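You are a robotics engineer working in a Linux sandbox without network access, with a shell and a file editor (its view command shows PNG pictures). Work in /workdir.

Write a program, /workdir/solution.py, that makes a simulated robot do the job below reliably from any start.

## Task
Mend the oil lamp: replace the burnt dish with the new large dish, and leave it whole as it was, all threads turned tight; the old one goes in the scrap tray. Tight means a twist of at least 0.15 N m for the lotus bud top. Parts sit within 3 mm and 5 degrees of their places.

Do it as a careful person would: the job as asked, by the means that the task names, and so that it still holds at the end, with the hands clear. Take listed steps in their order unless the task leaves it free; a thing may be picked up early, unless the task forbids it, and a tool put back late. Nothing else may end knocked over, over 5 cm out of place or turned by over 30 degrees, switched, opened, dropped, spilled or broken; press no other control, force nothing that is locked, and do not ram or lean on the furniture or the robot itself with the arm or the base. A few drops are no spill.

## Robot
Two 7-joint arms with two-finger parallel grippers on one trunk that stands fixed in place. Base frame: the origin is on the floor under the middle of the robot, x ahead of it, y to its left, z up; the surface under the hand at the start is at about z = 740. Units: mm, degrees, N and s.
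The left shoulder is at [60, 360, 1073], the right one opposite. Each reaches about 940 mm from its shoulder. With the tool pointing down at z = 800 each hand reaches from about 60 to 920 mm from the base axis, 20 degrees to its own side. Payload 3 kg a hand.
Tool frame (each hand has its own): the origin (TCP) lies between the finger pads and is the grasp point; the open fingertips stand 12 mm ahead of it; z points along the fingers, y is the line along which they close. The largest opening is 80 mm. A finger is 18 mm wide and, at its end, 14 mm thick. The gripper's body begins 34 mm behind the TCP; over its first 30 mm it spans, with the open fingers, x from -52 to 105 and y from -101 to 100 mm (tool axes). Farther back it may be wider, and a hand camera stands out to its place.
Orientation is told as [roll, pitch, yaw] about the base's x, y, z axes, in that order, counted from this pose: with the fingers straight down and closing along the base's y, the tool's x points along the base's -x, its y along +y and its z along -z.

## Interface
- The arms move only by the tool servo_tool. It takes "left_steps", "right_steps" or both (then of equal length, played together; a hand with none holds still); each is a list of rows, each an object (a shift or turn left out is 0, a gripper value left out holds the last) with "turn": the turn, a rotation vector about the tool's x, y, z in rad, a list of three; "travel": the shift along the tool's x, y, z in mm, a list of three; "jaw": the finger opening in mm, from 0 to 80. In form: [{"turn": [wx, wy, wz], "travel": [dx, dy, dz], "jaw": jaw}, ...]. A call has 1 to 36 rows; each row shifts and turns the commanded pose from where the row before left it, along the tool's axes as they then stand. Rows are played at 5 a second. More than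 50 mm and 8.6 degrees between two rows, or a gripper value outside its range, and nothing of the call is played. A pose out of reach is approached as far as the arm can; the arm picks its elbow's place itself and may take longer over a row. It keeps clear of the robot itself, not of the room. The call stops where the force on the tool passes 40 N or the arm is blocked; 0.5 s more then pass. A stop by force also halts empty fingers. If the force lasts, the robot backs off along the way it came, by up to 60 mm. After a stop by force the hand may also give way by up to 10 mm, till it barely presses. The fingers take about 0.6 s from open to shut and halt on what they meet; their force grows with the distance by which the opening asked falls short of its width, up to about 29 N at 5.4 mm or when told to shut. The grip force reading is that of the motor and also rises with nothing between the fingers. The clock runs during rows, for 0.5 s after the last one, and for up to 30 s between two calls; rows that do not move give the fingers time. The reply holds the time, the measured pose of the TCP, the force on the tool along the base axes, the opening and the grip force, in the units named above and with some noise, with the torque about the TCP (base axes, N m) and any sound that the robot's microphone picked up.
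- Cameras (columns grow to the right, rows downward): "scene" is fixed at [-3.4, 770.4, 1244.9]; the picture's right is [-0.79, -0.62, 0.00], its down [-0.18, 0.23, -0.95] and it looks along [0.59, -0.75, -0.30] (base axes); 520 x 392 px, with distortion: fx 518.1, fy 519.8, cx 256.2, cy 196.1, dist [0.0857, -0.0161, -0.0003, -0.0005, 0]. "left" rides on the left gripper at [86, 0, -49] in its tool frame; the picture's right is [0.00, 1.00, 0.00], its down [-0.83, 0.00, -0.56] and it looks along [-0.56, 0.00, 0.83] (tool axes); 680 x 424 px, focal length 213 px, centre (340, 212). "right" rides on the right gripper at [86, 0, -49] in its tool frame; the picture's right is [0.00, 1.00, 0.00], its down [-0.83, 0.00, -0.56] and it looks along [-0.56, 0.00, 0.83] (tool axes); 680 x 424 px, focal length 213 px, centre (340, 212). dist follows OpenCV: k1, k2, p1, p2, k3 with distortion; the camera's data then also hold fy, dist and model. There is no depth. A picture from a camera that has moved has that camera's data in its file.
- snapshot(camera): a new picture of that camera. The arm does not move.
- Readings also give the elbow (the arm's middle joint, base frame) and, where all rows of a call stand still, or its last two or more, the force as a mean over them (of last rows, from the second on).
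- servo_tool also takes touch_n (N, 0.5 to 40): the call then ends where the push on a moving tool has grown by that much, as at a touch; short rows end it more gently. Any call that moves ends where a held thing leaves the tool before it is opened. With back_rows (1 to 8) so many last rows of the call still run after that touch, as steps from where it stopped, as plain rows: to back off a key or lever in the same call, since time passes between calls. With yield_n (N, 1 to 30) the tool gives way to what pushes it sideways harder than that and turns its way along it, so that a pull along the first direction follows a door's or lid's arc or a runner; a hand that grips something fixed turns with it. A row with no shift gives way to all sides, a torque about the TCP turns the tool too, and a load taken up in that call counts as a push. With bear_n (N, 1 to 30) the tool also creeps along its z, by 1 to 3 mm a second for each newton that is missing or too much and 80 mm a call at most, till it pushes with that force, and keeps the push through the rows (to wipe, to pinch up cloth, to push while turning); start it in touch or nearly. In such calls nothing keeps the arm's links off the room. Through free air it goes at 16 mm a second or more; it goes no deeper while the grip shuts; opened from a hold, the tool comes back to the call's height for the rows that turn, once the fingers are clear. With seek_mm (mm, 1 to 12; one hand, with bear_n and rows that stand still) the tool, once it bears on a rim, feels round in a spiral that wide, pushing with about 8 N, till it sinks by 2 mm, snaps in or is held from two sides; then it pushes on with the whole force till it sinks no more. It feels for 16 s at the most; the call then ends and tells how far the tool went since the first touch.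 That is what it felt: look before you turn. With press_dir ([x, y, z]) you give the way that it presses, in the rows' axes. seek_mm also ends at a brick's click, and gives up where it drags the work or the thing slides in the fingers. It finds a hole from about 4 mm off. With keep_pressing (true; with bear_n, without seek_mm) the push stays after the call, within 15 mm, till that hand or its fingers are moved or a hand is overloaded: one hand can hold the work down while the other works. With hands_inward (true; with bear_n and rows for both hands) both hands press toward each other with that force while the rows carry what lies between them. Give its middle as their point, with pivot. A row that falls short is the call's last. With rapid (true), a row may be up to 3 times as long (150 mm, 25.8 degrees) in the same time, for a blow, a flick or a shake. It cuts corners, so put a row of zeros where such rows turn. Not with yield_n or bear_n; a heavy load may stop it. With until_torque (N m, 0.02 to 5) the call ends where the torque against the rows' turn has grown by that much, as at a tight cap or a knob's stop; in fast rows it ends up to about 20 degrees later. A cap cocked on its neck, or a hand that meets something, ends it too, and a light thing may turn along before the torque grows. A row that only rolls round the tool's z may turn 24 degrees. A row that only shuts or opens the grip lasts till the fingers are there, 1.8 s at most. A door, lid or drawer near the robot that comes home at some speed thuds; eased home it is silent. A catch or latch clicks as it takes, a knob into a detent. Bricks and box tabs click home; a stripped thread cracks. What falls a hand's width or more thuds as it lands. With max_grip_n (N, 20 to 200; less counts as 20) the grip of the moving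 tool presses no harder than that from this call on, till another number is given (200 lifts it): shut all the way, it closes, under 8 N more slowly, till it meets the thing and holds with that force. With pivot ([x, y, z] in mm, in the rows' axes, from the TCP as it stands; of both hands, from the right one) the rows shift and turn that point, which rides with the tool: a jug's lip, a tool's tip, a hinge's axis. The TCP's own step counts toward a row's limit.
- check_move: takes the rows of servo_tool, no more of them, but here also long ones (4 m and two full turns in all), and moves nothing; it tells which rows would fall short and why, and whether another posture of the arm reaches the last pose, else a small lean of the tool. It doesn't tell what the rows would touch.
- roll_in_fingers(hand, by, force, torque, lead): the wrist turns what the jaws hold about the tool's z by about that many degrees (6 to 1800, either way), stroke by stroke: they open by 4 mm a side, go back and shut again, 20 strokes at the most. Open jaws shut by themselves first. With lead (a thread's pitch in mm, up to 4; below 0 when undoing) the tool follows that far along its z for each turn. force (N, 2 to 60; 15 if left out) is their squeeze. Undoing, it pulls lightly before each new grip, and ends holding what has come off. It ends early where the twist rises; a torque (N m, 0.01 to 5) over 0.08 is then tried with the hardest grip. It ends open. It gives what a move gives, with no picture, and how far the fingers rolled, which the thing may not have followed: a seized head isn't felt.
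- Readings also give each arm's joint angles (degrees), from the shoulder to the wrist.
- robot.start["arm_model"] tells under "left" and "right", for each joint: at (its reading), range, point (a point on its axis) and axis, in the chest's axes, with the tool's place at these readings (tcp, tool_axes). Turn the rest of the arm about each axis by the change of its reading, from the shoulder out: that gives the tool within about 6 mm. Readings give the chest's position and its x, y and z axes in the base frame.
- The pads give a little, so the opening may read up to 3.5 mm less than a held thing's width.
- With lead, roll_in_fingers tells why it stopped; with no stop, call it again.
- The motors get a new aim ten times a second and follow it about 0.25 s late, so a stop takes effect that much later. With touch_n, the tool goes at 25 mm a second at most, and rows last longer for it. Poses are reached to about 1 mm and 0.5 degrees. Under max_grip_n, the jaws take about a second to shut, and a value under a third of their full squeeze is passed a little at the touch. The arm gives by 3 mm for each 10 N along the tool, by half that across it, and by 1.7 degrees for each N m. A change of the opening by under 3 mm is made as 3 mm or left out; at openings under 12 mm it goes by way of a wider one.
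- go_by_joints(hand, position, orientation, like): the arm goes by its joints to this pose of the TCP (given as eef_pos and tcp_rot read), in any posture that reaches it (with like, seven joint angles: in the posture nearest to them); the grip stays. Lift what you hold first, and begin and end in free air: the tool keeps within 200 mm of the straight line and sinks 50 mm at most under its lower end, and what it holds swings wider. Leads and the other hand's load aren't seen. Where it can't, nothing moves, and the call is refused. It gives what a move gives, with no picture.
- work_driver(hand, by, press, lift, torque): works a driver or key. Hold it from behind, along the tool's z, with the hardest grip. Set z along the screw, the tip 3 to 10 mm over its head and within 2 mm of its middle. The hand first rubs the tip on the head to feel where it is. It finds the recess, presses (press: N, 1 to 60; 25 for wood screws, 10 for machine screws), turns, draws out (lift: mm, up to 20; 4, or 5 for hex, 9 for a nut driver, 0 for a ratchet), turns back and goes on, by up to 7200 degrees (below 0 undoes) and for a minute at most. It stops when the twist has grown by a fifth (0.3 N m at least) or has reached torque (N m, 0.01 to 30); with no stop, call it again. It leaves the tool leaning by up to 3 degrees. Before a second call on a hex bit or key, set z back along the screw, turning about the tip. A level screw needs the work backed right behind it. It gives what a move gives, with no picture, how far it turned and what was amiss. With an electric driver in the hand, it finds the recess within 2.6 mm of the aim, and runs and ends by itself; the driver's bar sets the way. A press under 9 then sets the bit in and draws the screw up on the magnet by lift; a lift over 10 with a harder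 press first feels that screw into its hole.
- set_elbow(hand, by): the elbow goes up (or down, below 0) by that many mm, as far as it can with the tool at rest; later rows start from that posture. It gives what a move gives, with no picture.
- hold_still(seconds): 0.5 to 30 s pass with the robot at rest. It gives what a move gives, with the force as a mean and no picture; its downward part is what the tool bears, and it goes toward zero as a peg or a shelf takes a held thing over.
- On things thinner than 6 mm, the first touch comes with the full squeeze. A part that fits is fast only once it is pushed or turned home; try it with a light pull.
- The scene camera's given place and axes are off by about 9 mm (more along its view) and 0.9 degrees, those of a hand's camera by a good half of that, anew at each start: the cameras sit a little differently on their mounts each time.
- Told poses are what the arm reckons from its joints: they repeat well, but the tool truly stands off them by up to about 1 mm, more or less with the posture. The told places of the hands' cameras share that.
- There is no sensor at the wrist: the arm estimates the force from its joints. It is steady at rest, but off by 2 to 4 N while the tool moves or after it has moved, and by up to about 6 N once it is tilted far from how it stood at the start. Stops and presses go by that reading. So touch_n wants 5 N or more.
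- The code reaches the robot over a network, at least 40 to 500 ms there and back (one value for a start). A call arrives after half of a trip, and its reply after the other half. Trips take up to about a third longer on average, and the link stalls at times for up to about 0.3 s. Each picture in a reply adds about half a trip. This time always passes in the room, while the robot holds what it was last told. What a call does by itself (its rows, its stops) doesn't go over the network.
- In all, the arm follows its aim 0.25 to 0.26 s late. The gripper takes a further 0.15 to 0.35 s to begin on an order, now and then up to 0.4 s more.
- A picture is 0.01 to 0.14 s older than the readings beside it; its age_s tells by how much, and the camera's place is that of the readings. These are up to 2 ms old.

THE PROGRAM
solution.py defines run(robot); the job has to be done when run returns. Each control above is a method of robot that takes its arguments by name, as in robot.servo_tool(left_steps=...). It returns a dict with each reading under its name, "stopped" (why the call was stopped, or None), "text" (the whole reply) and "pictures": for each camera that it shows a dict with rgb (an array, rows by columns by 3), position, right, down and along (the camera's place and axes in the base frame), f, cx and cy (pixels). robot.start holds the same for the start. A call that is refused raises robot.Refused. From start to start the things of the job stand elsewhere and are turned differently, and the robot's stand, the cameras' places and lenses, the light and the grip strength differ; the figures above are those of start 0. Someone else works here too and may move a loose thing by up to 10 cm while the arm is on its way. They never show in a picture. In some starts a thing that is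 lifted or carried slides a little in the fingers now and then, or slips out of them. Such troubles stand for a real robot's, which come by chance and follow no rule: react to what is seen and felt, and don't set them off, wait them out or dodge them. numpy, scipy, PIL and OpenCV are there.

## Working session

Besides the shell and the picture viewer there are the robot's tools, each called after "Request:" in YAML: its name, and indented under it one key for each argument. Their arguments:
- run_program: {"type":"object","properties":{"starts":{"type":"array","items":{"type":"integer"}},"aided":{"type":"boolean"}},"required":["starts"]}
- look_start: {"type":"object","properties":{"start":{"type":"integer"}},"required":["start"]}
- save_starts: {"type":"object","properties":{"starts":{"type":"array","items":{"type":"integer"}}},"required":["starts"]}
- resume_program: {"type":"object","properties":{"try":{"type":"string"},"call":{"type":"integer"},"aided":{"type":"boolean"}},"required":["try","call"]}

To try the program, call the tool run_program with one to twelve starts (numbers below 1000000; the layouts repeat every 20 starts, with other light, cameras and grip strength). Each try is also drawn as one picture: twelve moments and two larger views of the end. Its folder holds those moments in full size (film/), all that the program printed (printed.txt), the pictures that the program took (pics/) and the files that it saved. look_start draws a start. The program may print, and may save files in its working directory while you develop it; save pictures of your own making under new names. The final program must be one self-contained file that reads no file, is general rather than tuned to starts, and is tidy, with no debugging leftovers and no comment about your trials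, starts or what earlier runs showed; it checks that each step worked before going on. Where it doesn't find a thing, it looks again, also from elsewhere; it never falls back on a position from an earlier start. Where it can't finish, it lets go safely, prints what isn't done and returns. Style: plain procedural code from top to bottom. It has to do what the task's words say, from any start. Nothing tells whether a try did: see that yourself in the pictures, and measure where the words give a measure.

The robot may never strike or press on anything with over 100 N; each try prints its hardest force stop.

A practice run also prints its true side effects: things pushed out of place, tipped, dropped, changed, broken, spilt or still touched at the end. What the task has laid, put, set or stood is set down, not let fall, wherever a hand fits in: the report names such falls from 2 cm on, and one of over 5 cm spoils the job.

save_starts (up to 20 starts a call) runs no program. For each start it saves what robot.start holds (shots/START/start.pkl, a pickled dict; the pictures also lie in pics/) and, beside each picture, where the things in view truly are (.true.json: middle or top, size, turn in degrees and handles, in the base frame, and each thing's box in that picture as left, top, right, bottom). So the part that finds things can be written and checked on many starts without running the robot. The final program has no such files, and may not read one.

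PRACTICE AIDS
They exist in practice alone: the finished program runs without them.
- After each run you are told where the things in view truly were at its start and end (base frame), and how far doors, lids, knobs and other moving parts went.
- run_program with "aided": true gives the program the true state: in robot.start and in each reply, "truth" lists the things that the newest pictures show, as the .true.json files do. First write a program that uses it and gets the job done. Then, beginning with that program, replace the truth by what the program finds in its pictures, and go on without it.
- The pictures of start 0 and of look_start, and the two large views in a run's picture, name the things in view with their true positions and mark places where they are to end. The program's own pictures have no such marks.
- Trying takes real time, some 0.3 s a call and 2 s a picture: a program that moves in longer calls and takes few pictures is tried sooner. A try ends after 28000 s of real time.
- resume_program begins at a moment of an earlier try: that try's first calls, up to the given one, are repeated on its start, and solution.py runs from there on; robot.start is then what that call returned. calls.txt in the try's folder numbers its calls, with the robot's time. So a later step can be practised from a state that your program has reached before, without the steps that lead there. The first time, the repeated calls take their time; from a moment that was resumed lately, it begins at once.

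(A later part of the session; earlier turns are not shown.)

```bash
cd /workdir && cat src/b_arm.py
```

```text
# ---------------------------------------------------------------- moving the hand

def tilted(azimuth, lean):
    """Tool axes with the fingers leaning toward the azimuth and the camera on top."""
    return spin(azimuth) @ Rot.from_euler("y", -lean, degrees=True).as_matrix() @ np.diag([1.0, -1.0, -1.0])


def lean_of(axes):
    return math.degrees(math.acos(np.clip(-axes[2, 2], -1, 1)))


def outward(place):
    return math.degrees(math.atan2(place[1] - SHOULDER[1], place[0] - SHOULDER[0]))


def bearing(pose):
    """The hand's azimuth counted from the line out of the shoulder; the wrist cannot wind past its ends."""
    return (yaw_of(pose[1]) + 180 - outward(pose[0]) + 10) % 360 - 10


def raised(pose, height):
    return at(pose[0], height), pose[1]


def measured(side="left"):
    turn = Rot.from_euler("xyz", ARM["now"][side + "_tcp_rot"], degrees=True).as_matrix()
    return np.array(ARM["now"][side + "_eef_pos"], float), turn @ np.diag([-1.0, 1.0, -1.0])


def gap():
    return ARM["now"]["left_finger_gap"]


def servo(rows, **options):
    ARM["now"] = ARM["robot"].servo_tool(left_steps=rows, **options)
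    return ARM["now"]["stopped"]


def path(start, ends, pace, turn=8):
    """Poses along straight lines through the ends, at most pace mm and turn degrees apart."""
    poses = []
    for a, b in zip([start] + ends, ends):
        swing = bearing(b) + outward(b[0]) - bearing(a) - outward(a[0])
        rest = Rot.from_matrix(a[1].T @ spin(-swing) @ b[1]).as_rotvec()
        count = math.ceil(max(np.linalg.norm(b[0] - a[0]) / pace, math.hypot(swing, math.degrees(np.linalg.norm(rest))) / turn) - 1e-3)
        poses += [(a[0] + t * (b[0] - a[0]), spin(t * swing) @ a[1] @ Rot.from_rotvec(t * rest).as_matrix())
                  for t in np.linspace(0, 1, count + 1)[1:]]
    return poses


def rows_through(start, poses):
    return [{"travel": (a[1].T @ (b[0] - a[0])).tolist(), "turn": Rot.from_matrix(a[1].T @ b[1]).as_rotvec().tolist()}
            for a, b in zip([start] + poses, poses)]


def move(ends, pace=45, jaw=None, loaded=False):
    """Sets the jaws, then goes through the poses. Rows count from the commanded pose, kept in ARM["aim"]."""
    rows = [] if jaw is None else [{"jaw": jaw}]
    rows += rows_through(ARM["aim"], path(ARM["aim"], ends, pace)) + [{}]
    for first in range(0, len(rows), 36):
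        stopped = servo(rows[first:first + 36])
        if stopped:
            ARM["aim"] = measured()
            raise Mishap(stopped)
    (place, axes), (true_place, true_axes) = ends[-1], measured()
    if np.linalg.norm(true_place - place) > 6:
        ARM["aim"] = true_place, true_axes
        raise Mishap("the hand fell short")
    trust = 0 if loaded else 0.25
    ARM["aim"] = place + trust * (true_place - place), axes @ Rot.from_rotvec(trust * Rot.from_matrix(axes.T @ true_axes).as_rotvec()).as_matrix()


def feel(height, force=5):
    """Goes straight up or down to this height. Tells whether a touch ended the move."""
    end = raised(ARM["aim"], height)
    stopped = servo(rows_through(ARM["aim"], path(ARM["aim"], [end], 15)) or [{}], touch_n=force)
    ARM["aim"] = end if not stopped else raised(end, measured()[0][2]) if "row's line" in stopped else measured()
    return bool(stopped)


def roll_to(goal, jaw=None, **options):
    """Sets the jaws and rolls the upright hand to this bearing. Returns how far it turned clockwise."""
    before = bearing(ARM["aim"])
    count = math.ceil(abs(before - goal) / 23.5)
    rows = [] if jaw is None else [{"jaw": jaw}]
    rows += [{"turn": [0, 0, math.radians(before - goal) / count]} for _ in range(count)]
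    if rows and servo(rows, **options):
        ARM["aim"] = measured()
    else:
        ARM["aim"] = ARM["aim"][0], spin(goal - before) @ ARM["aim"][1]
    return before - bearing(ARM["aim"])


def travel_height():
    return TRAVEL_HEIGHT + (25 if "top" in ON_ROD else 0)


def route(start, end):
    """Up, across and down; a long swing of the leaning hand is made nearer to the shoulder."""
    height = max(travel_height(), end[0][2])
    legs = [raised(start, max(height, start[0][2])), raised(end, height), end]
    if (bearing(start) - 180) * (bearing(end) - 180) < 0 and max(lean_of(start[1]), lean_of(end[1])) > 10 and height < 1100:
        angle = (outward(start[0]) + outward(end[0])) / 2
        middle = at(SHOULDER, height) + 520 * spin(angle)[:, 0]
        legs.insert(1, (middle, spin(angle - yaw_of(end[1])) @ end[1]))
    return legs


def travel(end, jaw=None):
    move(route(ARM["aim"], end), jaw=jaw)


def look():
    return make_view(ARM["robot"].snapshot(camera="left")["pictures"]["left"], gap())


# ---------------------------------------------------------------- choosing poses

def hand_points():
    boxes = [(-9, 9, 34, -12, 12), (-12, 12, 52, -36, -22), (-18, 18, 101, -55, -36), (-31, 31, 101, -100, -55),
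             (-52, -31, 42, -80, -44), (77, 111, 25, -84, -50), (32, 83, 12, -100, -74), (-50, 50, 50, -260, -100),
             (-70, 70, 70, -400, -260)]
    points = []
    for x0, x1, y, z0, z1 in boxes:
        sides = [np.linspace(low, high, math.ceil((high - low) / 14) + 1) for low, high in ((x0, x1), (-y, y), (z0, z1))]
        points += [p for p in itertools.product(*sides) if p[0] in (x0, x1) or abs(p[1]) == y or p[2] in (z0, z1)]
    return np.array(points)


HAND = hand_points()


def obstacle_heights(ignore):
    heights = MAP["wall"].copy()
    for name, (place, axes) in THINGS.items():
        local = (GRID - place[:2]) @ spin(yaw_of(axes))[:2, :2]
        for part, lift in stack_of(name) if name != ignore else []:
            if part == "tray":
                inside = np.abs(np.abs(local).max(axis=2) - 82) < 3
            else:
                inside = np.linalg.norm(local, axis=2) < max(RADIUS[part], 8)
            heights[inside] = np.maximum(heights[inside], TABLE + lift + HEIGHT[part])
    return [cv2.dilate(heights, disc(margin)) for margin in (6, 22)]


def strain(pose):
    """How awkward a pose is for the arm; about 0 at ease."""
    side, lean = bearing(pose), lean_of(pose[1])
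    reach = np.linalg.norm(pose[0][:2] - 180 * pose[1][:2, 2] - SHOULDER)
    return (abs(side - 250 - 0.6 * lean) / 40 + max(side - 280 - lean, 30 - side, 0) / 2
            + max(reach - 735, 0) / 12 + max(400 - reach, 0) / 15)


def standoff(pose):
    """Where the camera sees the goal past the part in the hand."""
    back = 235 * pose[1][:, 2]
    return at(pose[0] - back, travel_height()), pose[1]


def choose(options, ignore, peek=False):
    """The best of the (cost, pose) options that keeps the hand off the things and lies within reach."""
    close, wide = obstacle_heights(ignore)
    options = [(cost + max(strain(pose), strain(standoff(pose)) if peek else 0), pose) for cost, pose in options]
    rated = []
    for cost, pose in sorted(options, key=lambda option: option[0])[:1500]:
        points = pose[0] + HAND @ pose[1].T
        swept = np.vstack([points, points + standoff(pose)[0] - pose[0]]) if peek else points
        if cost < 18 and points[:, 2].min() > TABLE - 1 and (swept[:, 2] > cells(close, swept)).all():
            rated.append((cost + np.clip(np.max(cells(wide, points) - points[:, 2]) / 8, 0, 3), pose))
    rated.sort(key=lambda option: option[0])
    for _ in range(8):
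        if not rated:
            break
        pose = rated[0][1]
        legs = route(ARM["aim"], standoff(pose)) + [raised(pose, TRAVEL_HEIGHT), pose] if peek else route(ARM["aim"], pose)
        reply = ARM["robot"].check_move(left_steps=rows_through(ARM["aim"], path(ARM["aim"], legs, 250, 45)) or [{}])
        if "row" not in str(reply.get("left hand would fall short")):
            return pose
        rated = [(cost, other) for cost, other in rated
                 if np.linalg.norm(other[0] - pose[0]) > 40 or np.trace(other[1].T @ pose[1]) < 2.96]
    return None
```

```bash
cd /workdir && cat src/c_job.py; cat src/z_dev.py; cat build.sh
```

```text
# ---------------------------------------------------------------- finding things

def survey_pictures():
    pictures = []
    for y, azimuth, lean in ((330, 180, 0), (300, 225, 20), (300, 270, 40), (-40, 270, 40), (100, 300, 40)):
        travel((np.array([520.0, y, 1130]), tilted(azimuth, lean)), jaw=None if ARM["held"] or gap() > 75 else 80)
        pictures.append(ARM["robot"].snapshot(camera="left")["pictures"]["left"])
    return pictures


def past_held(view):
    if not ARM["held"]:
        return view
    return masked(view, [points for _, points in outlines(view, stack_of(ARM["held"]), *held_pose(view["tool"]))], 5)


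def look_around(name):
    """Looks for a thing from over its last place and then from all along the table."""
    last = THINGS[name][0] if name in THINGS else np.array([520.0, 100, TABLE])
    spots = [(np.clip(last[0], 430, 620), last[1] + y) for y in (110, 0)]
    for spot in spots + [(x, y) for x, y in ((520, 320), (600, 100), (520, -100), (430, 100))]:
        travel((at(spot, 1060), tilted(outward(spot) + 265, 30)))
        if locate(name, [past_held(look())]):
            return
    raise Stuck(f"the {name} is nowhere to be seen")


def has_stayed(name, view, slack):
    """Looks the thing up again; tells whether it is within slack mm of where it was."""
    before = THINGS[name][0]
    if not locate(name, [view]):
        look_around(name)
        return False
    return np.linalg.norm(THINGS[name][0] - before) < slack


def survey():
    """Parks the right hand, calibrates the camera, maps the table and finds the things of the job."""
    start, first = measured("right"), ARM["now"]["pictures"]["left"]
    (place, axes), (camera, camera_axes) = measured(), told_camera(first)
    EYE["mount"] = axes.T @ (camera - place), axes.T @ camera_axes
    poses = [(start[0] + t * ((330, -500, 1180) - start[0]), start[1]) for t in np.linspace(0, 1, 17)[1:]]
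    ARM["now"] = ARM["robot"].servo_tool(right_steps=rows_through(start, poses))
    pictures = [first] + survey_pictures()
    calibrate(pictures)
    views = [make_view(picture, 80) for picture in pictures]
    map_table(views)
    ON_ROD.update({name: lift for name, lift in SEATS.items() if name != "large"})
    for name in ("lamp", "tray", "large"):
        if not locate(name, views):
            look_around(name)


# ---------------------------------------------------------------- taking and laying down

def pose_of(name):
    if name in ON_ROD:
        place, axes = THINGS["lamp"]
        return place + ON_ROD[name] * UP, axes
    return THINGS[name]


def held_pose(tool):
    offset, turn = ARM["hold"]
    return tool[0] + tool[1] @ offset, tool[1] @ turn


def note_hold(tool, pose):
    ARM["hold"] = tool[1].T @ (pose[0] - tool[0]), tool[1].T @ pose[1]


def tool_for(place, yaw):
    """The tool pose that stands the held part upright at this place and yaw."""
    offset, turn = ARM["hold"]
    axes = spin(yaw) @ turn.T
    return place - axes @ offset, axes


def grips(name):
    return abs(gap() - GRIPS[name][1]) < 4 and ARM["now"]["left_grasp_force"] > 8


def grip_place(name):
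    return pose_of(name)[0] + GRIPS[name][0] * UP


def reach_for(name):
    """Brings the open fingers round the part, looking again on the way in case it was moved."""
    thing = "lamp" if name in ON_ROD else name
    _, width, lean = GRIPS[name]
    for _ in range(5):
        place = grip_place(name)
        leans = [lean] if name in ON_ROD else [lean, 0, 20]
        grip = choose([(9 * (tilt != lean), (place, tilted(outward(place) + side, tilt)))
                       for tilt in leans for side in range(30, 325, 7)], thing)
        if grip is None:
            raise Stuck(f"the hand has no room to take the {name}")
        hover = raised(grip, travel_height() if name in ON_ROD else place[2] + 65)
        travel(hover, jaw=width + 14)
        if not has_stayed(thing, look(), 6):
            continue
        move([(at(grip_place(name), hover[0][2] - 15), grip[1]), (grip_place(name), grip[1])], 13)
        if has_stayed(thing, look(), 4):
            if np.linalg.norm(grip_place(name) - measured()[0]) > 1.5:
                move([(grip_place(name), grip[1])])
            return
    raise Mishap(f"the {name} does not stay where it is seen")


def close_on(name):
    servo([{"jaw": 0}])
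    if not grips(name):
        servo([{"jaw": GRIPS[name][1] + 14}])
        if name in ON_ROD and gap() < 15:
            del ON_ROD[name]
        raise Mishap(f"the fingers missed the {name}")


def take(name):
    """Grips the part and lifts it off the rod or the table."""
    if name not in ON_ROD and name not in THINGS:
        look_around(name)
    reach_for(name)
    if name == "top" and name in ON_ROD:
        pose = unscrew()
    else:
        close_on(name)
        pose = pose_of(name)
    tool = measured()
    note_hold(tool, (pose[0] - tool[1][:, 1] * (tool[1][:, 1] @ (pose[0] - tool[0])), pose[1]))
    ARM["held"] = name
    if name in ON_ROD:
        del ON_ROD[name]
        move([raised(ARM["aim"], TRAVEL_HEIGHT + 5)], 20)
    else:
        del THINGS[name]


def check_hold(view):
    """Makes sure that the part is still held, and follows it if it has slid in the fingers."""
    name = ARM["held"]
    if not grips(name):
        raise Mishap(f"the {name} slipped out")
    tool = view["tool"]
    before = held_pose(tool)
    x, y, z = tool[1].T
    freedoms = [np.r_[x, 0, 0, 0], np.r_[z, 0, 0, 0]]
    if name != "bead":
        freedoms.append(2 * np.r_[np.cross(np.radians(y), before[0] - tool[0]), y])
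    if SHAPES[name][2]:
        freedoms.append(np.r_[0, 0, 0, before[1][:, 2]])
    pose, score = fit([view], stack_of(name), before, np.array(freedoms), (8, 4, 2))
    tipped = math.degrees(math.acos(min(pose[1][:, 2] @ before[1][:, 2], 1)))
    if score > SURE and (np.linalg.norm(pose[0] - before[0]) > 2.5 or tipped > 4):
        note_hold(tool, pose)
    elif score > SURE:
        note_hold(tool, (before[0], before[1] @ spin(yaw_of(before[1].T @ pose[1]))))


def note_loss():
    """After a slip the part lies below the hand, or back on the rod if it was over that."""
    name, (place, axes) = ARM["held"], held_pose(measured())
    ARM["held"] = None
    if np.linalg.norm((place - THINGS["lamp"][0])[:2]) < 4 and place[2] < TABLE + ROD_END + 15:
        ON_ROD[name] = SEATS[name] + (THREAD_TURN / 360 * PITCH if name == "top" else 0)
    else:
        THINGS[name] = at(place, TABLE), spin(yaw_of(axes))


def let_go():
    name = ARM["held"]
    move([raised(ARM["aim"], ARM["aim"][0][2] + 1)], loaded=True)
    servo([{"jaw": GRIPS[name][1] + 12}])
    ARM["held"] = None


def free_spots(name):
    """Places on bare wood for the part, with their cost: near the lamp, but out of the way of later steps."""
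    spots = GRID[::5, ::5].reshape(-1, 2)
    radius = RADIUS[name]
    spots = spots[(cells(MAP["room"], spots) > radius + 15) & (cells(MAP["inside"], spots) > radius + 45)]
    cost = np.linalg.norm(spots - THINGS["lamp"][0][:2], axis=1) / 80
    for other, (place, _) in THINGS.items():
        space = np.linalg.norm(spots - place[:2], axis=1) - radius - RADIUS[other] * (1.4 if other == "tray" else 1)
        wanted = 130 if other == "large" else 70 if other in ("lamp", "tray") else 60
        cost += np.clip(wanted - space, 0, None) / 15 + 99 * (space < 22)
    return [(cost[i], at(spots[i], TABLE)) for i in np.argsort(cost)[:120] if cost[i] < 50]


def goal_options(name, goal):
    if goal == "rod":
        place, axes = THINGS["lamp"]
        yaws = yaw_of(axes) + np.arange(0, 360, 72 if SHAPES[name][2] else 8)
        return [(0, tool_for(place + SEATS[name] * UP, yaw)) for yaw in yaws]
    if goal == "tray":
        return [(0, tool_for(THINGS["tray"][0] + 4 * UP, yaw)) for yaw in range(0, 360, 8)]
    spots = free_spots(name)
    return [(cost - spots[0][0], tool_for(spot, yaw)) for cost, spot in spots for yaw in range(0, 360, 20)]


def carry_to(name, goal):
    """Carries the part to a view of its goal. Returns the tool pose that puts it there, if there is one."""
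    thing = {"rod": "lamp", "tray": "tray"}.get(goal)
    for _ in range(4):
        tool = choose(goal_options(name, goal), "lamp" if goal == "rod" else None, peek=goal != "table")
        if tool is None:
            return None
        place, axes = held_pose(tool)
        travel(standoff(tool) if thing else raised(tool, tool[0][2] + 60))
        view, known, offset = look(), THINGS.get(thing), ARM["hold"][0]
        check_hold(view)
        if thing and not has_stayed(thing, past_held(view), 3 if goal == "rod" else 6):
            continue
        if goal == "rod":
            THINGS["lamp"] = known
        if np.linalg.norm(ARM["hold"][0] - offset) < 1:
            return tool_for(place, yaw_of(axes))
    return None


def set_down(name, tool):
    """Lowers the part till it stands, lets go, and looks that it does."""
    place, axes = held_pose(tool)
    over = raised(tool, tool[0][2] + 40)
    move([raised(tool, ARM["aim"][0][2]), over])
    if not feel(tool[0][2] - 8):
        raise Mishap(f"nothing bears the {name}")
    if measured()[0][2] > tool[0][2] + 8:
        MAP["room"][np.linalg.norm(GRID - place[:2], axis=2) < 60] = 0
        raise Mishap(f"something lies under the {name}")
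    let_go()
    THINGS[name] = place, axes
    move([raised(ARM["aim"], tool[0][2] + 65)], 25)
    has_stayed(name, look(), 5)


def slide_onto_rod(name, tool):
    """Lowers the part over the rod, feeling for the hole wherever it catches, till it sits."""
    seat = tool[0][2] + (THREAD_TURN / 360 * PITCH if name == "top" else 0)
    move([raised(tool, TRAVEL_HEIGHT), raised(tool, tool[0][2] - SEATS[name] + ROD_END + 7)], 30)
    for width in (2, 3, 4, 5, 0):
        if not feel(seat - 8, 6) or not grips(name):
            break
        if measured()[0][2] < seat + 2.5:
            return
        if width:
            servo([{}] * 3, bear_n=4, seek_mm=width, press_dir=(ARM["aim"][1].T @ -UP).tolist())
            ARM["aim"] = measured()
    raise Mishap(f"the {name} does not go down the rod")


def sits_right(name):
    """Looks whether a dish on the rod is turned as the old ones were."""
    if not SHAPES[name][2]:
        return True
    tool = ARM["aim"]
    move([raised(tool, TRAVEL_HEIGHT), standoff(tool)], 30)
    lift = ON_ROD.pop(name)
    place, axes = THINGS["lamp"]
    pose, score = fit([look()], stack_of(name), (place + lift * UP, axes), SLIDE_AND_SPIN, behind="lamp")
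    ON_ROD[name] = lift
    return score < SEEN or abs(yaw_of(axes.T @ pose[1])) < 3.5


def held_for_rod(name):
    lean = lean_of(tool_for(np.zeros(3), 0)[1])
    height = tool_for(np.zeros(3), 0)[0][2]
    return abs(lean - GRIPS[name][2]) < 7 and -3 < height - GRIPS[name][0] < 6


def bring(name, goal):
    """Brings a part to the table, the tray or the rod, starting over after each mishap."""
    regrip = False
    for _ in range(10):
        try:
            if not ARM["held"]:
                take(name)
                regrip = False
            way = "table" if regrip or (goal == "rod" and not held_for_rod(name)) else goal
            tool = carry_to(name, way)
            if tool is None and way == "table":
                raise Stuck(f"there is no room to lay the {name} down")
            if tool is None or (way == "rod" and not held_for_rod(name)):
                regrip = True
            elif way == "rod":
                regrip = True
                slide_onto_rod(name, tool)
                if name == "top":
                    return screw_tight()
                let_go()
                ON_ROD[name] = SEATS[name]
                if sits_right(name):
                    return
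            else:
                set_down(name, tool)
                if way == goal and (goal == "table" or lies_in_tray(name)):
                    return
        except Mishap as mishap:
            print(f"Trying again: {mishap}")
            if ARM["held"] and not grips(name):
                note_loss()
    raise Stuck(f"the {name} could not be brought to the {goal}")


def lies_in_tray(name):
    place, axes = THINGS["tray"]
    return np.abs(axes.T @ (THINGS[name][0] - place)).max() < 35


# ---------------------------------------------------------------- the thread

def centre_on_top(side):
    """Opens the hand, rolls it to this bearing and centres it on the top."""
    roll_to(side, jaw=GRIPS["top"][1] + 10 if grips("top") else None)
    if not has_stayed("lamp", look(), 6):
        raise Mishap("the lamp has moved")
    place = grip_place("top")
    move([(place, tilted(yaw_of(ARM["aim"][1]) + 180, 0))], loaded=True)


def press(depth):
    """Bears down through the top, which keeps the foot from turning with it."""
    move([raised(ARM["aim"], ARM["aim"][0][2] - depth)], loaded=True)


def unscrew():
    """Turns the top off stroke by stroke, till a light pull lifts it. Returns its pose."""
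    for stroke in range(18):
        centre_on_top(12)
        close_on("top")
        turned = 0
        if stroke == 0:
            press(3)
            turned = roll_to(72)
            press(-3)
        turned += roll_to(275)
        free = SEATS["top"] + THREAD_TURN / 360 * PITCH
        ON_ROD["top"] -= turned / 360 * PITCH
        if ON_ROD["top"] > free + 0.4 * PITCH:
            ON_ROD["top"], height = free, ARM["aim"][0][2]
            base = at(measured()[0], TABLE + free)
            if not feel(height + 8, 6) and grips("top"):
                return base + 8 * UP, np.eye(3)
            move([raised(ARM["aim"], height)], loaded=True)
    raise Stuck("the top does not come off its thread")


def twist_let_go():
    """The twist that the top bears, read as the change of torque when the fingers open."""
    held = ARM["robot"].hold_still(seconds=0.5)["left_wrist_torque"][2]
    servo([{"jaw": GRIPS["top"][1] + 10}])
    return held - ARM["robot"].hold_still(seconds=0.5)["left_wrist_torque"][2]


def screw_tight():
    """Runs the top down its thread, then turns it on in short steps till its twist is well over the mark."""
    ARM["held"] = None
    ON_ROD["top"] = SEATS["top"] + THREAD_TURN / 360 * PITCH
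    turned, twists = 0, [0.0]
    for stroke in range(30):
        if stroke:
            step = min(max(THREAD_TURN - 40 - turned, 50), 263) if twists[-1] < 0.07 else np.clip((0.25 - twists[-1]) / 0.004, 15, 35)
            centre_on_top(275 if bearing(ARM["aim"]) - step < 10 else bearing(ARM["aim"]))
            close_on("top")
            press(3 if step < 100 else 1.5)
        else:
            step = bearing(ARM["aim"]) - 12
        done = roll_to(bearing(ARM["aim"]) - step, **({"until_torque": 0.25} if step > 100 else {}))
        turned += done
        ON_ROD["top"] = max(ON_ROD["top"] - done / 360 * PITCH, SEATS["top"])
        twists.append(twist_let_go())
        if twists[-1] > TIGHT + 0.07 or (len(twists) > 3 and min(twists[-3:]) > TIGHT - 0.03 and np.mean(twists[-2:]) > TIGHT):
            ON_ROD["top"] = SEATS["top"]
            print(f"The top is tight at {twists[-1]:.2f} N m")
            return
    raise Stuck(f"the top does not get tighter than {max(twists):.2f} N m")


# ---------------------------------------------------------------- the job

def withdraw():
    """Lays down what is still held and takes the hand clear."""
    try:
        if ARM["held"] and grips(ARM["held"]):
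            tool = carry_to(ARM["held"], "table")
            if tool is not None:
                set_down(ARM["held"], tool)
        move([raised(ARM["aim"], 1080)], 30, jaw=None if ARM["held"] else 45)
    except (Mishap, Stuck, ARM["robot"].Refused) as trouble:
        print(f"The hand is not clear: {trouble}")


def run(robot):
    for state in (ARM, EYE, MAP, THINGS, ON_ROD):
        state.clear()
    ARM.update(robot=robot, now=robot.start, held=None)
    ARM["aim"] = measured()
    steps = [("top", "table"), ("bead", "table"), ("small", "table"), ("spool", "table"), ("burnt", "tray"),
             ("large", "rod"), ("spool", "rod"), ("small", "rod"), ("bead", "rod"), ("top", "rod")]
    try:
        survey()
        while steps:
            bring(*steps[0])
            steps.pop(0)
    except (Stuck, Mishap, robot.Refused) as trouble:
        print(f"Stopped: {trouble}. Not done: " + ", ".join(f"{name} to the {goal}" for name, goal in steps))
    withdraw()


# ================================================================ development logging
import pickle, time, traceback
_LOG, _OUT = [], []
_run = run
def _p(*a):
    _OUT[0].write(f"{ARM.get('now', {}).get('clock', 0):6.1f} " + " ".join(str(x) for x in a) + "\n"); _OUT[0].flush()
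class _Proxy:
    def __init__(self, robot): self.r, self.start, self.Refused = robot, robot.start, robot.Refused; _LOG.append(("start", {}, dict(robot.start)))
    def __getattr__(self, name):
        def call(**kw):
            r = getattr(self.r, name)(**kw)
            _LOG.append((name, kw, dict(r)))
            if name == "snapshot": ARM["truth"] = r.get("truth")
            if name == "check_move" and "fall short:" in r["text"]: _p("  check", r["text"][:150])
            if name == "servo_tool" and r["stopped"] and "as much as was asked" not in r["stopped"]: _p("  STOP", r["stopped"])
            return r
        return call
_NAMES = dict(lamp="oil lamp foot", large="large dish", burnt="burnt dish", small="small dish", spool="lamp spool", bead="red enamel bead", top="lotus bud top", tray="scrap")
def _err(name, pose):
    t = [t for t in ARM.get("truth") or [] if t["name"] == _NAMES[name]]
    if not t: return f"{np.round(pose[0], 1)} yaw {yaw_of(pose[1]):.1f}"
    t = t[0]; off = {"large": 5.9, "burnt": 5.9, "small": 3.9}.get(name, 0); a = math.radians(t["yaw"] - 90)
    c = np.array(t.get("centre", t.get("top"))) - off * np.array([math.cos(a), math.sin(a), 0])
    mid = pose[0] + pose[1][:, 2] * {"lamp": 90, "tray": 4}.get(name, HEIGHT.get(name, 0) / 2)
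    return f"err {np.round(mid - c, 1).tolist()} yaw {(yaw_of(pose[1]) - t['yaw'] + 90 + 36) % 72 - 36:.1f} tilt {math.degrees(math.acos(min(1, pose[1][2, 2]))):.1f}/{t.get('tilt')}"
def _wrap(name, after=None):
    f = globals()[name]
    def g(*a, **k):
        try: r = f(*a, **k)
        except (Mishap, Stuck) as e:
            _p(name, "RAISED", str(e)[:90]); raise
        if after: after(r, *a, **k)
        return r
    globals()[name] = g
def _pose(p): return "None" if p is None else f"{np.round(p[0], 1).tolist()} b{bearing(p):.0f} l{lean_of(p[1]):.0f}"
_FIT = [None]
_wrap("fit", lambda r, *a, **k: _FIT.__setitem__(0, r))
_wrap("locate", lambda r, n, v: _p("  locate", n, r, f"s{_FIT[0][1]:.2f}", _err(n, THINGS[n]) if r else ""))
_wrap("check_hold", lambda r, v: _p("  hold", f"s{_FIT[0][1]:.2f} fit", _err(ARM["held"], _FIT[0][0]), "| kept", _err(ARM["held"], held_pose(v["tool"])), "gap", gap()))
_wrap("choose", lambda r, *a, **k: _p("  choose", _pose(r)))
_wrap("feel", lambda r, h, *a: _p("  feel", r, round(h, 1), ARM["now"]["left_eef_pos"], ARM["now"]["left_wrist_force"]))
_wrap("twist_let_go", lambda r: _p("  twist", round(r, 2), "lift", round(ON_ROD["top"], 2), "grip", _GRIP[0]))
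_GRIP = [0]
_wrap("close_on", lambda r, n: _GRIP.__setitem__(0, ARM["now"]["left_grasp_force"]))
_wrap("sits_right", lambda r, n: SHAPES[n][2] and _p("  sits", r, f"s{_FIT[0][1]:.2f}", _err(n, _FIT[0][0]), f"rel {yaw_of(THINGS['lamp'][1].T @ _FIT[0][0][1]):.1f}"))
_wrap("take", lambda r, n: _p("took", n, "call", len(_LOG) - 1))
_wrap("bring", lambda r, *a: _p("BROUGHT", *a, "call", len(_LOG) - 1))
_wrap("slide_onto_rod"); _wrap("set_down"); _wrap("carry_to")
def run(robot):
    _LOG.clear(); _OUT[:] = [open("out.txt", "w")]
    try: _run(_Proxy(robot))
    except Exception:
        _p(traceback.format_exc()); print(traceback.format_exc()[-600:])
    finally:
        if not getattr(robot, "replay", 0): pickle.dump(_LOG, open("log.pkl", "wb"))
#!/bin/bash
cd /workdir; cat src/a_vision.py src/b_arm.py src/c_job.py > final.py
if [ "$1" = final ]; then cp final.py solution.py; else cat final.py src/z_dev.py > solution.py; fi
python -c "import solution" && wc -l final.py
```

```bash
cd /workdir && ls runs/014_start12 && cut -c1-170 runs/014_start12/out.txt | grep -v "choose" | sed -n 1,140p
```

```text
calls.txt
film
film.png
out.txt
pics
printed.txt
solution.py
  16.0   locate lamp True s0.61 err [-0.6, -0.4, 0.0] yaw 0.2 tilt 0.0/0
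  16.0   locate tray True s0.59 err [1.3, -2.6, 0.0] yaw 35.6 tilt 0.0/None
  16.0   locate large True s0.53 err [-0.2, -2.1, 0.0] yaw -0.5 tilt 0.0/0
  23.5   locate lamp True s0.69 err [-0.8, 0.7, 0.0] yaw 0.4 tilt 0.0/0
  26.0   locate lamp True s0.54 err [-0.4, 0.9, 0.0] yaw 0.5 tilt 0.0/0
  29.1   locate lamp True s0.58 err [-1.0, 0.1, 0.0] yaw 0.7 tilt 0.0/0
  41.3   locate lamp True s0.55 err [-0.5, 0.6, 0.0] yaw 0.6 tilt 0.0/0
  50.8   locate lamp True s0.57 err [-1.3, -0.5, 0.0] yaw -0.3 tilt 0.0/0
  60.5   locate lamp True s0.58 err [-1.2, -0.3, 0.0] yaw -0.3 tilt 0.0/0
  70.2   locate lamp True s0.59 err [-1.5, -0.5, 0.0] yaw -0.2 tilt 0.0/0
  80.1   locate lamp True s0.57 err [-1.1, -0.3, 0.0] yaw -0.1 tilt 0.0/0
  90.3   locate lamp True s0.56 err [-0.2, -0.5, -0.0] yaw -0.0 tilt 0.0/0
 100.2   locate lamp True s0.59 err [0.2, -0.6, -0.0] yaw -0.2 tilt 0.0/0
 109.7   locate lamp True s0.59 err [-0.7, -0.5, -0.0] yaw -0.2 tilt 0.0/0
 116.7   feel False 941.3 [589.7, -35.4, 940.0] [0.2, 0.7, -1.1]
 117.9 took top call 66
 121.1   hold s0.73 fit err [-1.4, 0.2, 0.8] yaw 13.8 tilt 1.3/1 | kept err [-1.4, 0.2, 0.8] yaw 13.8 tilt 1.6/1 gap 26.7
 124.5   hold s0.76 fit err [-0.8, 0.2, 1.6] yaw 13.7 tilt 1.0/1 | kept err [-0.8, 0.2, 1.6] yaw 13.7 tilt 0.9/1 gap 26.7
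 128.8   feel True 748.8 [442.8, 21.3, 758.2] [1.3, 1.2, 1.7]
 132.5   locate top True s0.47 err [-0.2, 0.0, -0.0] yaw 14.0 tilt 1.3/0
 132.5 BROUGHT top table call 78
 135.6   locate lamp True s0.67 err [-0.2, 0.1, -0.0] yaw -0.2 tilt 0.0/0
 138.1   locate lamp True s0.54 err [0.6, 0.6, -0.0] yaw 0.0 tilt 0.0/0
 141.4 took bead call 85
 144.1   hold s0.77 fit err [0.9, 2.6, -3.4] yaw 0.0 tilt 0.0/0 | kept err [0.9, 2.6, -3.4] yaw 0.0 tilt 0.0/0 gap 27.6
 147.4   hold s0.76 fit err [1.1, 2.9, -3.2] yaw 0.0 tilt 0.0/0 | kept err [1.1, 2.9, -3.3] yaw 0.0 tilt 0.0/0 gap 27.6
 151.7   feel True 748.0 [578.1, 138.2, 752.9] [0.7, 0.5, 1.2]
 155.3   locate bead True s0.85 err [-0.8, -0.0, 0.0] yaw -0.0 tilt 0.0/0
 155.3 BROUGHT bead table call 97
 158.7   locate lamp True s0.83 err [-0.6, -0.3, -0.0] yaw -0.3 tilt 0.0/0
 161.3   locate lamp True s0.67 err [-0.1, 0.1, -0.0] yaw -0.2 tilt 0.0/0
 164.8 took small call 104
 167.8   hold s0.86 fit err [-0.1, 1.0, -0.9] yaw -0.2 tilt 2.6/1 | kept err [-0.7, -0.1, -0.2] yaw -0.2 tilt 0.8/1 gap 23.0
 172.3   feel True 761.2 [459.7, 139.2, 768.9] [-0.4, -0.5, -0.5]
 175.8   locate small True s0.57 err [-1.3, 0.0, -0.0] yaw 0.3 tilt 0.9/0
 175.8 BROUGHT small table call 113
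 179.0   locate lamp True s0.81 err [-0.1, -0.1, -0.0] yaw 0.1 tilt 0.0/0
 182.2   locate lamp True s0.60 err [-0.6, 0.4, -0.0] yaw 0.8 tilt 0.0/0
 185.9 took spool call 120
 189.0   hold s0.76 fit err [-0.6, -0.4, 0.6] yaw 0.9 tilt 2.5/0 | kept err [-0.5, -0.1, -0.6] yaw 0.9 tilt 0.3/0 gap 23.1
 193.3   feel True 749.2 [620.1, 220.0, 757.3] [-0.6, -0.1, 1.4]
 197.1   locate spool True s0.57 err [-0.3, -0.1, -0.0] yaw 1.0 tilt 0.4/0
 197.1 BROUGHT spool table call 129
 200.5   locate lamp True s0.85 err [-0.8, 0.1, -0.0] yaw 0.1 tilt 0.0/0
 203.9   locate lamp True s0.60 err [-0.8, -0.5, -0.0] yaw 0.3 tilt 0.0/0
 207.8 took burnt call 136
 209.5   hold s0.90 fit err [-1.1, -0.3, 2.6] yaw -0.4 tilt 0.0/1 | kept err [-1.5, -0.6, 0.2] yaw -0.4 tilt 0.0/1 gap 23.0
 209.5   locate tray True s0.58 err [2.0, -0.4, 0.0] yaw 35.2 tilt 0.0/None
 215.3   feel True 762.8 [372.8, -203.2, 770.4] [-0.6, -0.9, -1.2]
 219.1   locate burnt True s0.20 err [-0.8, -0.4, 0.0] yaw 0.2 tilt 0.0/0
 219.1 BROUGHT burnt tray call 145
 227.4   locate large True s0.04 err [1.6, -1.0, 0.0] yaw -0.5 tilt 0.0/0
 231.4   locate large True s0.02 err [1.5, -0.2, 0.0] yaw 0.1 tilt 0.0/0
 237.0 took large call 152
 244.4   hold s0.88 fit err [-1.1, -0.0, 2.2] yaw -0.3 tilt 1.1/0 | kept err [-1.4, -0.7, 0.3] yaw -0.3 tilt 0.9/0 gap 23.1
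 244.4   locate lamp True s0.55 err [-1.2, 0.1, -0.0] yaw 0.3 tilt 0.0/0
 253.5   feel True 825.3 [590.8, -36.2, 833.5] [-0.4, -0.9, 0.3]
 258.9   sits True s0.75 err [-1.8, -1.5, 0.0] yaw 0.3 tilt 0.0/0 rel 0.0
 258.9 BROUGHT large rod call 161
 262.0   locate spool True s0.54 err [-0.2, -0.0, -0.0] yaw 1.0 tilt 0.4/0
 264.4   locate spool True s0.53 err [-0.6, 0.1, -0.0] yaw 1.0 tilt 0.4/0
 267.3 took spool call 168
 270.1   hold s0.83 fit err [-0.8, 0.5, -0.2] yaw 0.3 tilt 1.5/0 | kept err [-0.6, 0.9, -0.6] yaw 0.3 tilt 0.6/0 gap 23.1
 270.1   locate lamp True s0.63 err [-0.6, -0.5, -0.0] yaw 0.4 tilt 0.0/0
 274.8   feel True 846.0 [590.7, -35.6, 922.5] [0.3, -0.1, -0.7]
 285.8   feel True 846.0 [591.8, -35.1, 854.3] [-0.4, -0.6, 0.4]
 288.1 BROUGHT spool rod call 177
 291.6   locate small True s0.60 err [-1.2, 0.2, -0.0] yaw 0.4 tilt 0.9/0
 293.9   locate small True s0.49 err [-1.0, -0.3, -0.0] yaw 0.7 tilt 0.9/0
 295.6 took small call 183
 298.6   hold s0.85 fit err [-0.5, 1.5, -0.8] yaw 0.1 tilt 0.9/0 | kept err [-1.0, 0.5, 0.2] yaw 0.1 tilt 0.9/0 gap 23.0
 298.6   locate lamp True s0.62 err [0.0, -0.9, -0.0] yaw 0.5 tilt 0.0/0
 305.1   feel True 883.9 [590.7, -35.1, 891.8] [-0.3, 1.5, 1.0]
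 310.1   sits True s0.68 err [-1.7, -1.7, 0.0] yaw 0.5 tilt 0.0/0 rel 0.2
 310.1 BROUGHT small rod call 192
 314.2   locate bead True s0.86 err [-0.7, -0.0, 0.0] yaw -0.0 tilt 0.0/0
 316.5   locate bead True s0.59 err [-0.2, 0.5, 0.0] yaw -0.0 tilt 0.0/0
 318.1 took bead call 198
 320.9   hold s0.86 fit err [4.6, 3.0, -4.4] yaw 0.2 tilt 0.0/0 | kept err [4.6, 3.0, -4.4] yaw 0.2 tilt 0.0/0 gap 27.6
 320.9   locate lamp True s0.58 err [-0.9, 0.3, -0.0] yaw 0.9 tilt 0.0/0
 322.7   hold s0.87 fit err [3.5, 2.9, -4.2] yaw 0.2 tilt 0.0/0 | kept err [3.9, 3.1, -4.5] yaw 0.2 tilt 0.0/0 gap 27.6
 322.7   locate lamp True s0.61 err [-1.3, 0.5, -0.0] yaw 1.1 tilt 0.0/0
 326.1   feel True 901.1 [585.7, -39.1, 933.6] [-0.2, 2.0, 0.3]
 344.5   feel True 901.1 [583.3, -39.8, 932.0] [0.6, 0.1, -0.4]
 363.8   feel True 901.1 [577.5, -41.1, 906.5] [-2.7, -0.8, 1.9]
 366.1 BROUGHT bead rod call 212
 369.3   locate top True s0.48 err [0.6, 0.4, -0.0] yaw 14.0 tilt 1.3/0
 371.6   locate top True s0.14 err [1.9, 0.7, 0.0] yaw -18.0 tilt 0.0/0
 373.5 took top call 218
 376.3   hold s0.82 fit err [-1.8, -1.0, 1.9] yaw -17.7 tilt 4.9/0 | kept err [-1.8, -1.0, 1.9] yaw -17.7 tilt 4.9/0 gap 26.7
 376.3   locate lamp True s0.15 err [-0.5, 0.6, 0.0] yaw 1.2 tilt 0.0/0
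 380.4   hold s0.65 fit err [0.4, 1.0, 1.0] yaw -18.4 tilt 3.5/5 | kept err [-1.6, -0.5, 2.5] yaw -18.4 tilt 0.0/5 gap 26.7
 380.4   locate lamp True s0.03 err [-0.4, 0.2, 0.0] yaw 0.7 tilt 0.0/0
 385.4   feel True 923.6 [591.6, -34.6, 933.6] [-0.1, -1.0, 1.0]
 392.9   twist 0.09 lift 174.33 grip 25.3
 397.1   locate lamp True s0.07 err [-0.3, 0.5, 0.0] yaw 1.0 tilt 0.0/0
 407.8   twist -0.03 lift 174.23 grip 25.5
 410.0   locate lamp True s0.06 err [-0.6, 0.1, 0.0] yaw 1.4 tilt 0.0/0
 423.5   twist 0.14 lift 173.5 grip 24.8
 427.7   locate lamp True s0.10 err [-0.4, -0.2, 0.0] yaw 1.3 tilt 0.0/0
 438.1   twist -0.03 lift 173.43 grip 24.9
 440.3   locate lamp True s0.11 err [-0.5, -0.3, 0.0] yaw 1.2 tilt 0.0/0
 452.6   twist 0.12 lift 172.7 grip 25.2
 456.9   locate lamp True s0.08 err [-0.9, -0.2, 0.0] yaw 1.5 tilt 0.0/0
 467.4   twist -0.03 lift 172.61 grip 24.9
 469.6   locate lamp True s0.05 err [-0.8, 0.0, 0.0] yaw 1.2 tilt 0.0/0
 481.9   twist -0.08 lift 171.87 grip 24.9
 486.1   locate lamp True s0.08 err [-0.9, 0.0, 0.0] yaw 1.1 tilt 0.0/0
 498.4   twist -0.08 lift 171.14 grip 25.2
 502.6   locate lamp True s0.07 err [-0.4, 0.2, -0.0] yaw 1.1 tilt 0.0/0
 514.8   twist -0.14 lift 170.41 grip 25.1
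 519.0   locate lamp True s0.07 err [-0.0, -0.0, -0.0] yaw 1.0 tilt 0.0/0
 531.9   twist -0.11 lift 169.68 grip 25.5
 536.1   locate lamp True s0.05 err [-0.3, 0.0, -0.0] yaw 1.0 tilt 0.0/0
 547.7   twist -0.19 lift 169.11 grip 26.0
 547.7   locate lamp False s0.07 
 559.2   locate lamp True s0.02 err [-0.8, -0.2, -0.0] yaw 0.7 tilt 0.0/0
 563.1   locate lamp True s0.02 err [-0.5, -0.2, -0.0] yaw 1.3 tilt 0.0/0
 567.9   locate lamp True s0.09 err [-0.0, 0.2, -0.0] yaw 0.8 tilt 0.0/0
 574.3   locate lamp False s0.03 
 586.4   locate lamp True s0.03 err [-0.8, -0.2, 0.0] yaw 0.4 tilt 0.0/0
 586.4 take RAISED the lamp has moved
 589.9   locate lamp True s0.01 err [-0.0, 0.2, 0.0] yaw 0.8 tilt 0.0/0
 594.6   locate lamp False s0.03 
 601.0   locate lamp True s-0.00 err [-1.2, -0.4, 0.0] yaw -0.1 tilt 0.0/0
 604.7   locate lamp True s0.03 err [-0.4, 0.1, 0.0] yaw 1.0 tilt 0.0/0
 609.5   locate lamp True s0.06 err [-0.2, 0.5, -0.0] yaw 1.0 tilt 0.0/0
 615.7   locate lamp False s0.07 
 627.8   locate lamp True s-0.00 err [-1.0, -0.3, -0.0] yaw 1.0 tilt 0.0/0
 627.8 take RAISED the lamp has moved
 631.1   locate lamp True s0.01 err [-0.3, -0.1, -0.0] yaw 0.4 tilt 0.0/0
 635.8   locate lamp True s0.10 err [-0.0, 0.6, 0.0] yaw 0.9 tilt 0.0/0
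 642.0   locate lamp True s0.06 err [-0.3, -1.0, 0.0] yaw 0.8 tilt 0.0/0
 657.0   locate lamp False s0.10 
 669.1   locate lamp True s-0.00 err [-0.8, -0.4, 0.0] yaw 0.6 tilt 0.0/0
 669.1 take RAISED the lamp has moved
 672.5   locate lamp True s0.01 err [0.1, 0.3, 0.0] yaw 0.9 tilt 0.0/0
 677.5   locate lamp True s0.05 err [-0.1, 0.2, 0.0] yaw 1.0 tilt 0.0/0
 683.9   locate lamp False s0.06 
 696.0   locate lamp True s-0.00 err [-1.0, -0.3, 0.0] yaw 0.7 tilt 0.0/0
```

```bash
cd /workdir && ls -la runs/014_start0 runs/014_start12 | cut -c1-100; cat runs/014_start0/printed.txt | cut -c1-200; sed -n 76,100p runs/014_start0/calls.txt | cut -c1-220; grep -n "" runs/014_start0/out.txt | sed -n 18,45p | cut -c1-200
```

```text
runs/014_start0:
total 1424
drwxr-xr-x  4 agent agent    4096 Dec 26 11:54 .
drwxr-xr-x 33 agent agent    4096 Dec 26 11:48 ..
-rw-r--r--  1 agent agent    1782 Jan  1  1970 calls.txt
drwxr-xr-x  2 agent agent    4096 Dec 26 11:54 film
-rw-r--r--  1 agent agent 1376924 Jan  1  1970 film.png
-rw-r--r--  1 agent agent    2220 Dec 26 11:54 out.txt
drwxr-xr-x  2 agent agent    4096 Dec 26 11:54 pics
-rw-r--r--  1 agent agent     339 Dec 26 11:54 printed.txt
-rw-r--r--  1 agent agent   46318 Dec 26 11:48 solution.py

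runs/014_start12:
total 1480
drwxr-xr-x  4 agent agent    4096 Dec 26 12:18 .
drwxr-xr-x 33 agent agent    4096 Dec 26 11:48 ..
-rw-r--r--  1 agent agent   10275 Jan  1  1970 calls.txt
drwxr-xr-x  2 agent agent    4096 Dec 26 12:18 film
-rw-r--r--  1 agent agent 1406539 Jan  1  1970 film.png
-rw-r--r--  1 agent agent   13052 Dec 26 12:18 out.txt
drwxr-xr-x  2 agent agent   12288 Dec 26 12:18 pics
-rw-r--r--  1 agent agent     405 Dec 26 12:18 printed.txt
-rw-r--r--  1 agent agent   46318 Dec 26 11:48 solution.py
Trying again: stopped in row 5 (left hand): the held thing left the tool; the commanded pose is now the measured one
Stopped: the hand has no room to take the bead. Not done: bead to the table, small to the table, spool to the table, burnt to the tray, large to the rod, spool to the rod, small to the rod, bead to th
76 133.2 s servo_tool
77 134.7 s servo_tool
78 134.9 s snapshot
79 135.2 s check_move
80 138.7 s servo_tool
81 138.8 s snapshot
82 141.3 s servo_tool
83 141.5 s snapshot
84 143.8 s servo_tool
85 145.6 s servo_tool
86 147.9 s servo_tool
18: 118.9   choose [399.3, 159.5, 757.8] b247 l0
19: 122.1   hold s0.71 fit err [-0.9, -0.7, 1.4] yaw -9.0 tilt 4.4/1 | kept err [-0.9, -0.7, 1.4] yaw -9.0 tilt 4.4/1 gap 26.5
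20: 122.1   choose [460.6, 342.4, 757.0] b259 l4
21: 126.7   hold s0.79 fit err [-0.8, 0.6, -0.1] yaw -9.1 tilt 2.8/4 | kept err [-1.3, -1.4, 1.6] yaw -9.1 tilt 0.0/4 gap 26.5
22: 131.0   feel True 749.0 [461.2, 342.5, 759.0] [2.2, 0.8, 1.1]
23: 134.7   locate top True s0.49 err [0.2, 0.1, 0.0] yaw -9.0 tilt 0.0/0
24: 134.7 BROUGHT top table call 78
25: 134.7   choose [540.8, 201.2, 904.0] b247 l0
26: 138.7   locate lamp True s0.71 err [0.5, 0.7, -0.0] yaw 0.1 tilt 0.0/0
27: 141.3   locate lamp True s0.62 err [0.8, 1.2, -0.0] yaw 0.2 tilt 0.0/0
28: 143.8   STOP stopped in row 5 (left hand): the held thing left the tool; the commanded pose is now the measured one
29: 145.6 take RAISED stopped in row 5 (left hand): the held thing left the tool; the commanded pose is now the 
30: 145.6   choose None
31: 145.6 take RAISED the hand has no room to take the bead
32: 145.6 bring RAISED the hand has no room to take the bead
```

View /workdir/runs/014_start0/film.png

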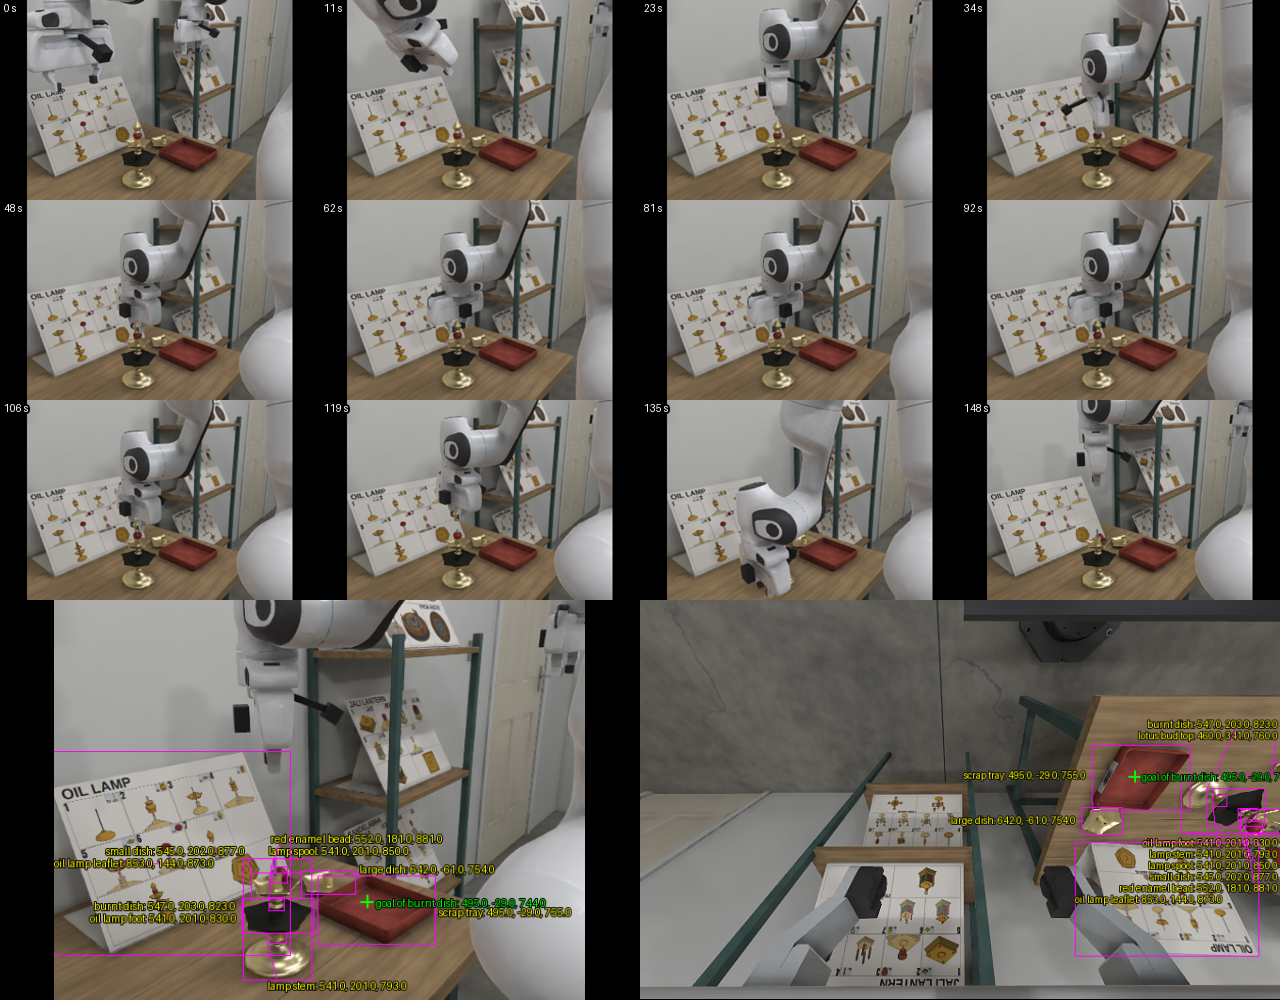

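```bash
cd /workdir && ls runs; for d in runs/0{09,10,11,12,13}*; do echo "== $d $(wc -l < $d/calls.txt) $(ls $d | tr '\n' ' ')"; done; cat lg.py | head -30
```

```text
002_start0
003_start0
004_start0
005_start0
006_start0
007_start0
008_start0
009_start0
010_start0
010_start1
010_start2
010_start3
010_start4
010_start5
010_start6
010_start7
010_start8
010_start9
011_start0
012_start10
012_start11
012_start12
012_start13
013_start14
013_start15
013_start16
013_start17
014_start0
014_start12
014_start16
014_start3
== runs/009_start0 336 calls.txt film film.png log.pkl pics printed.txt solution.py 
== runs/010_start0 19 calls.txt film film.png log.pkl pics printed.txt solution.py 
== runs/010_start1 19 calls.txt film film.png log.pkl pics printed.txt solution.py 
== runs/010_start2 19 calls.txt film film.png log.pkl pics printed.txt solution.py 
== runs/010_start3 19 calls.txt film film.png log.pkl pics printed.txt solution.py 
== runs/010_start4 19 calls.txt film film.png log.pkl pics printed.txt solution.py 
== runs/010_start5 19 calls.txt film film.png log.pkl pics printed.txt solution.py 
== runs/010_start6 19 calls.txt film film.png log.pkl pics printed.txt solution.py 
== runs/010_start7 19 calls.txt film film.png log.pkl pics printed.txt solution.py 
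== runs/010_start8 19 calls.txt film film.png log.pkl pics printed.txt solution.py 
== runs/010_start9 19 calls.txt film film.png log.pkl pics printed.txt solution.py 
== runs/011_start0 26 calls.txt film film.png log.pkl out.txt pics printed.txt solution.py 
== runs/012_start10 147 calls.txt film film.png log.pkl out.txt pics printed.txt solution.py 
== runs/012_start11 161 calls.txt film film.png log.pkl out.txt pics printed.txt solution.py 
== runs/012_start12 153 calls.txt film film.png log.pkl out.txt pics printed.txt solution.py 
== runs/012_start13 155 calls.txt film film.png log.pkl out.txt pics printed.txt solution.py 
== runs/013_start14 87 calls.txt film film.png log.pkl out.txt pics printed.txt solution.py 
== runs/013_start15 97 calls.txt film film.png log.pkl out.txt pics printed.txt solution.py 
== runs/013_start16 65 calls.txt film film.png log.pkl out.txt pics printed.txt solution.py 
== runs/013_start17 53 calls.txt film film.png log.pkl out.txt pics printed.txt solution.py 
import sys,pickle,cv2,numpy as np
# lg.py run out cols scale idx[:crop]...
run=sys.argv[1];out=sys.argv[2];cols=int(sys.argv[3]);sc=float(sys.argv[4])
L=pickle.load(open(f'runs/{run}/log.pkl','rb'))
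ims=[]
for f in (sys.argv[5:] or [str(i) for i in range(len(L))]):
    crop=None
    if ':' in f: f,c=f.split(':'); crop=[int(x) for x in c.split(',')]
    im=L[int(f)]['pic']['rgb'][:,:,::-1]
    if crop: im=im[crop[1]:crop[3],crop[0]:crop[2]]
    im=cv2.resize(np.ascontiguousarray(im),None,fx=sc,fy=sc,interpolation=cv2.INTER_CUBIC if sc>1 else cv2.INTER_AREA)
    cv2.putText(im,f+' '+str(L[int(f)]['tag']),(3,14),0,0.45,(0,255,255),1)
    ims.append(im)
H=max(i.shape[0] for i in ims);W=max(i.shape[1] for i in ims)
ims=[cv2.copyMakeBorder(i,0,H-i.shape[0],0,W-i.shape[1],cv2.BORDER_CONSTANT) for i in ims]
while len(ims)%cols: ims.append(np.zeros_like(ims[0]))
cv2.imwrite(out,np.vstack([np.hstack(ims[i:i+cols]) for i in range(0,len(ims),cols)]))
```

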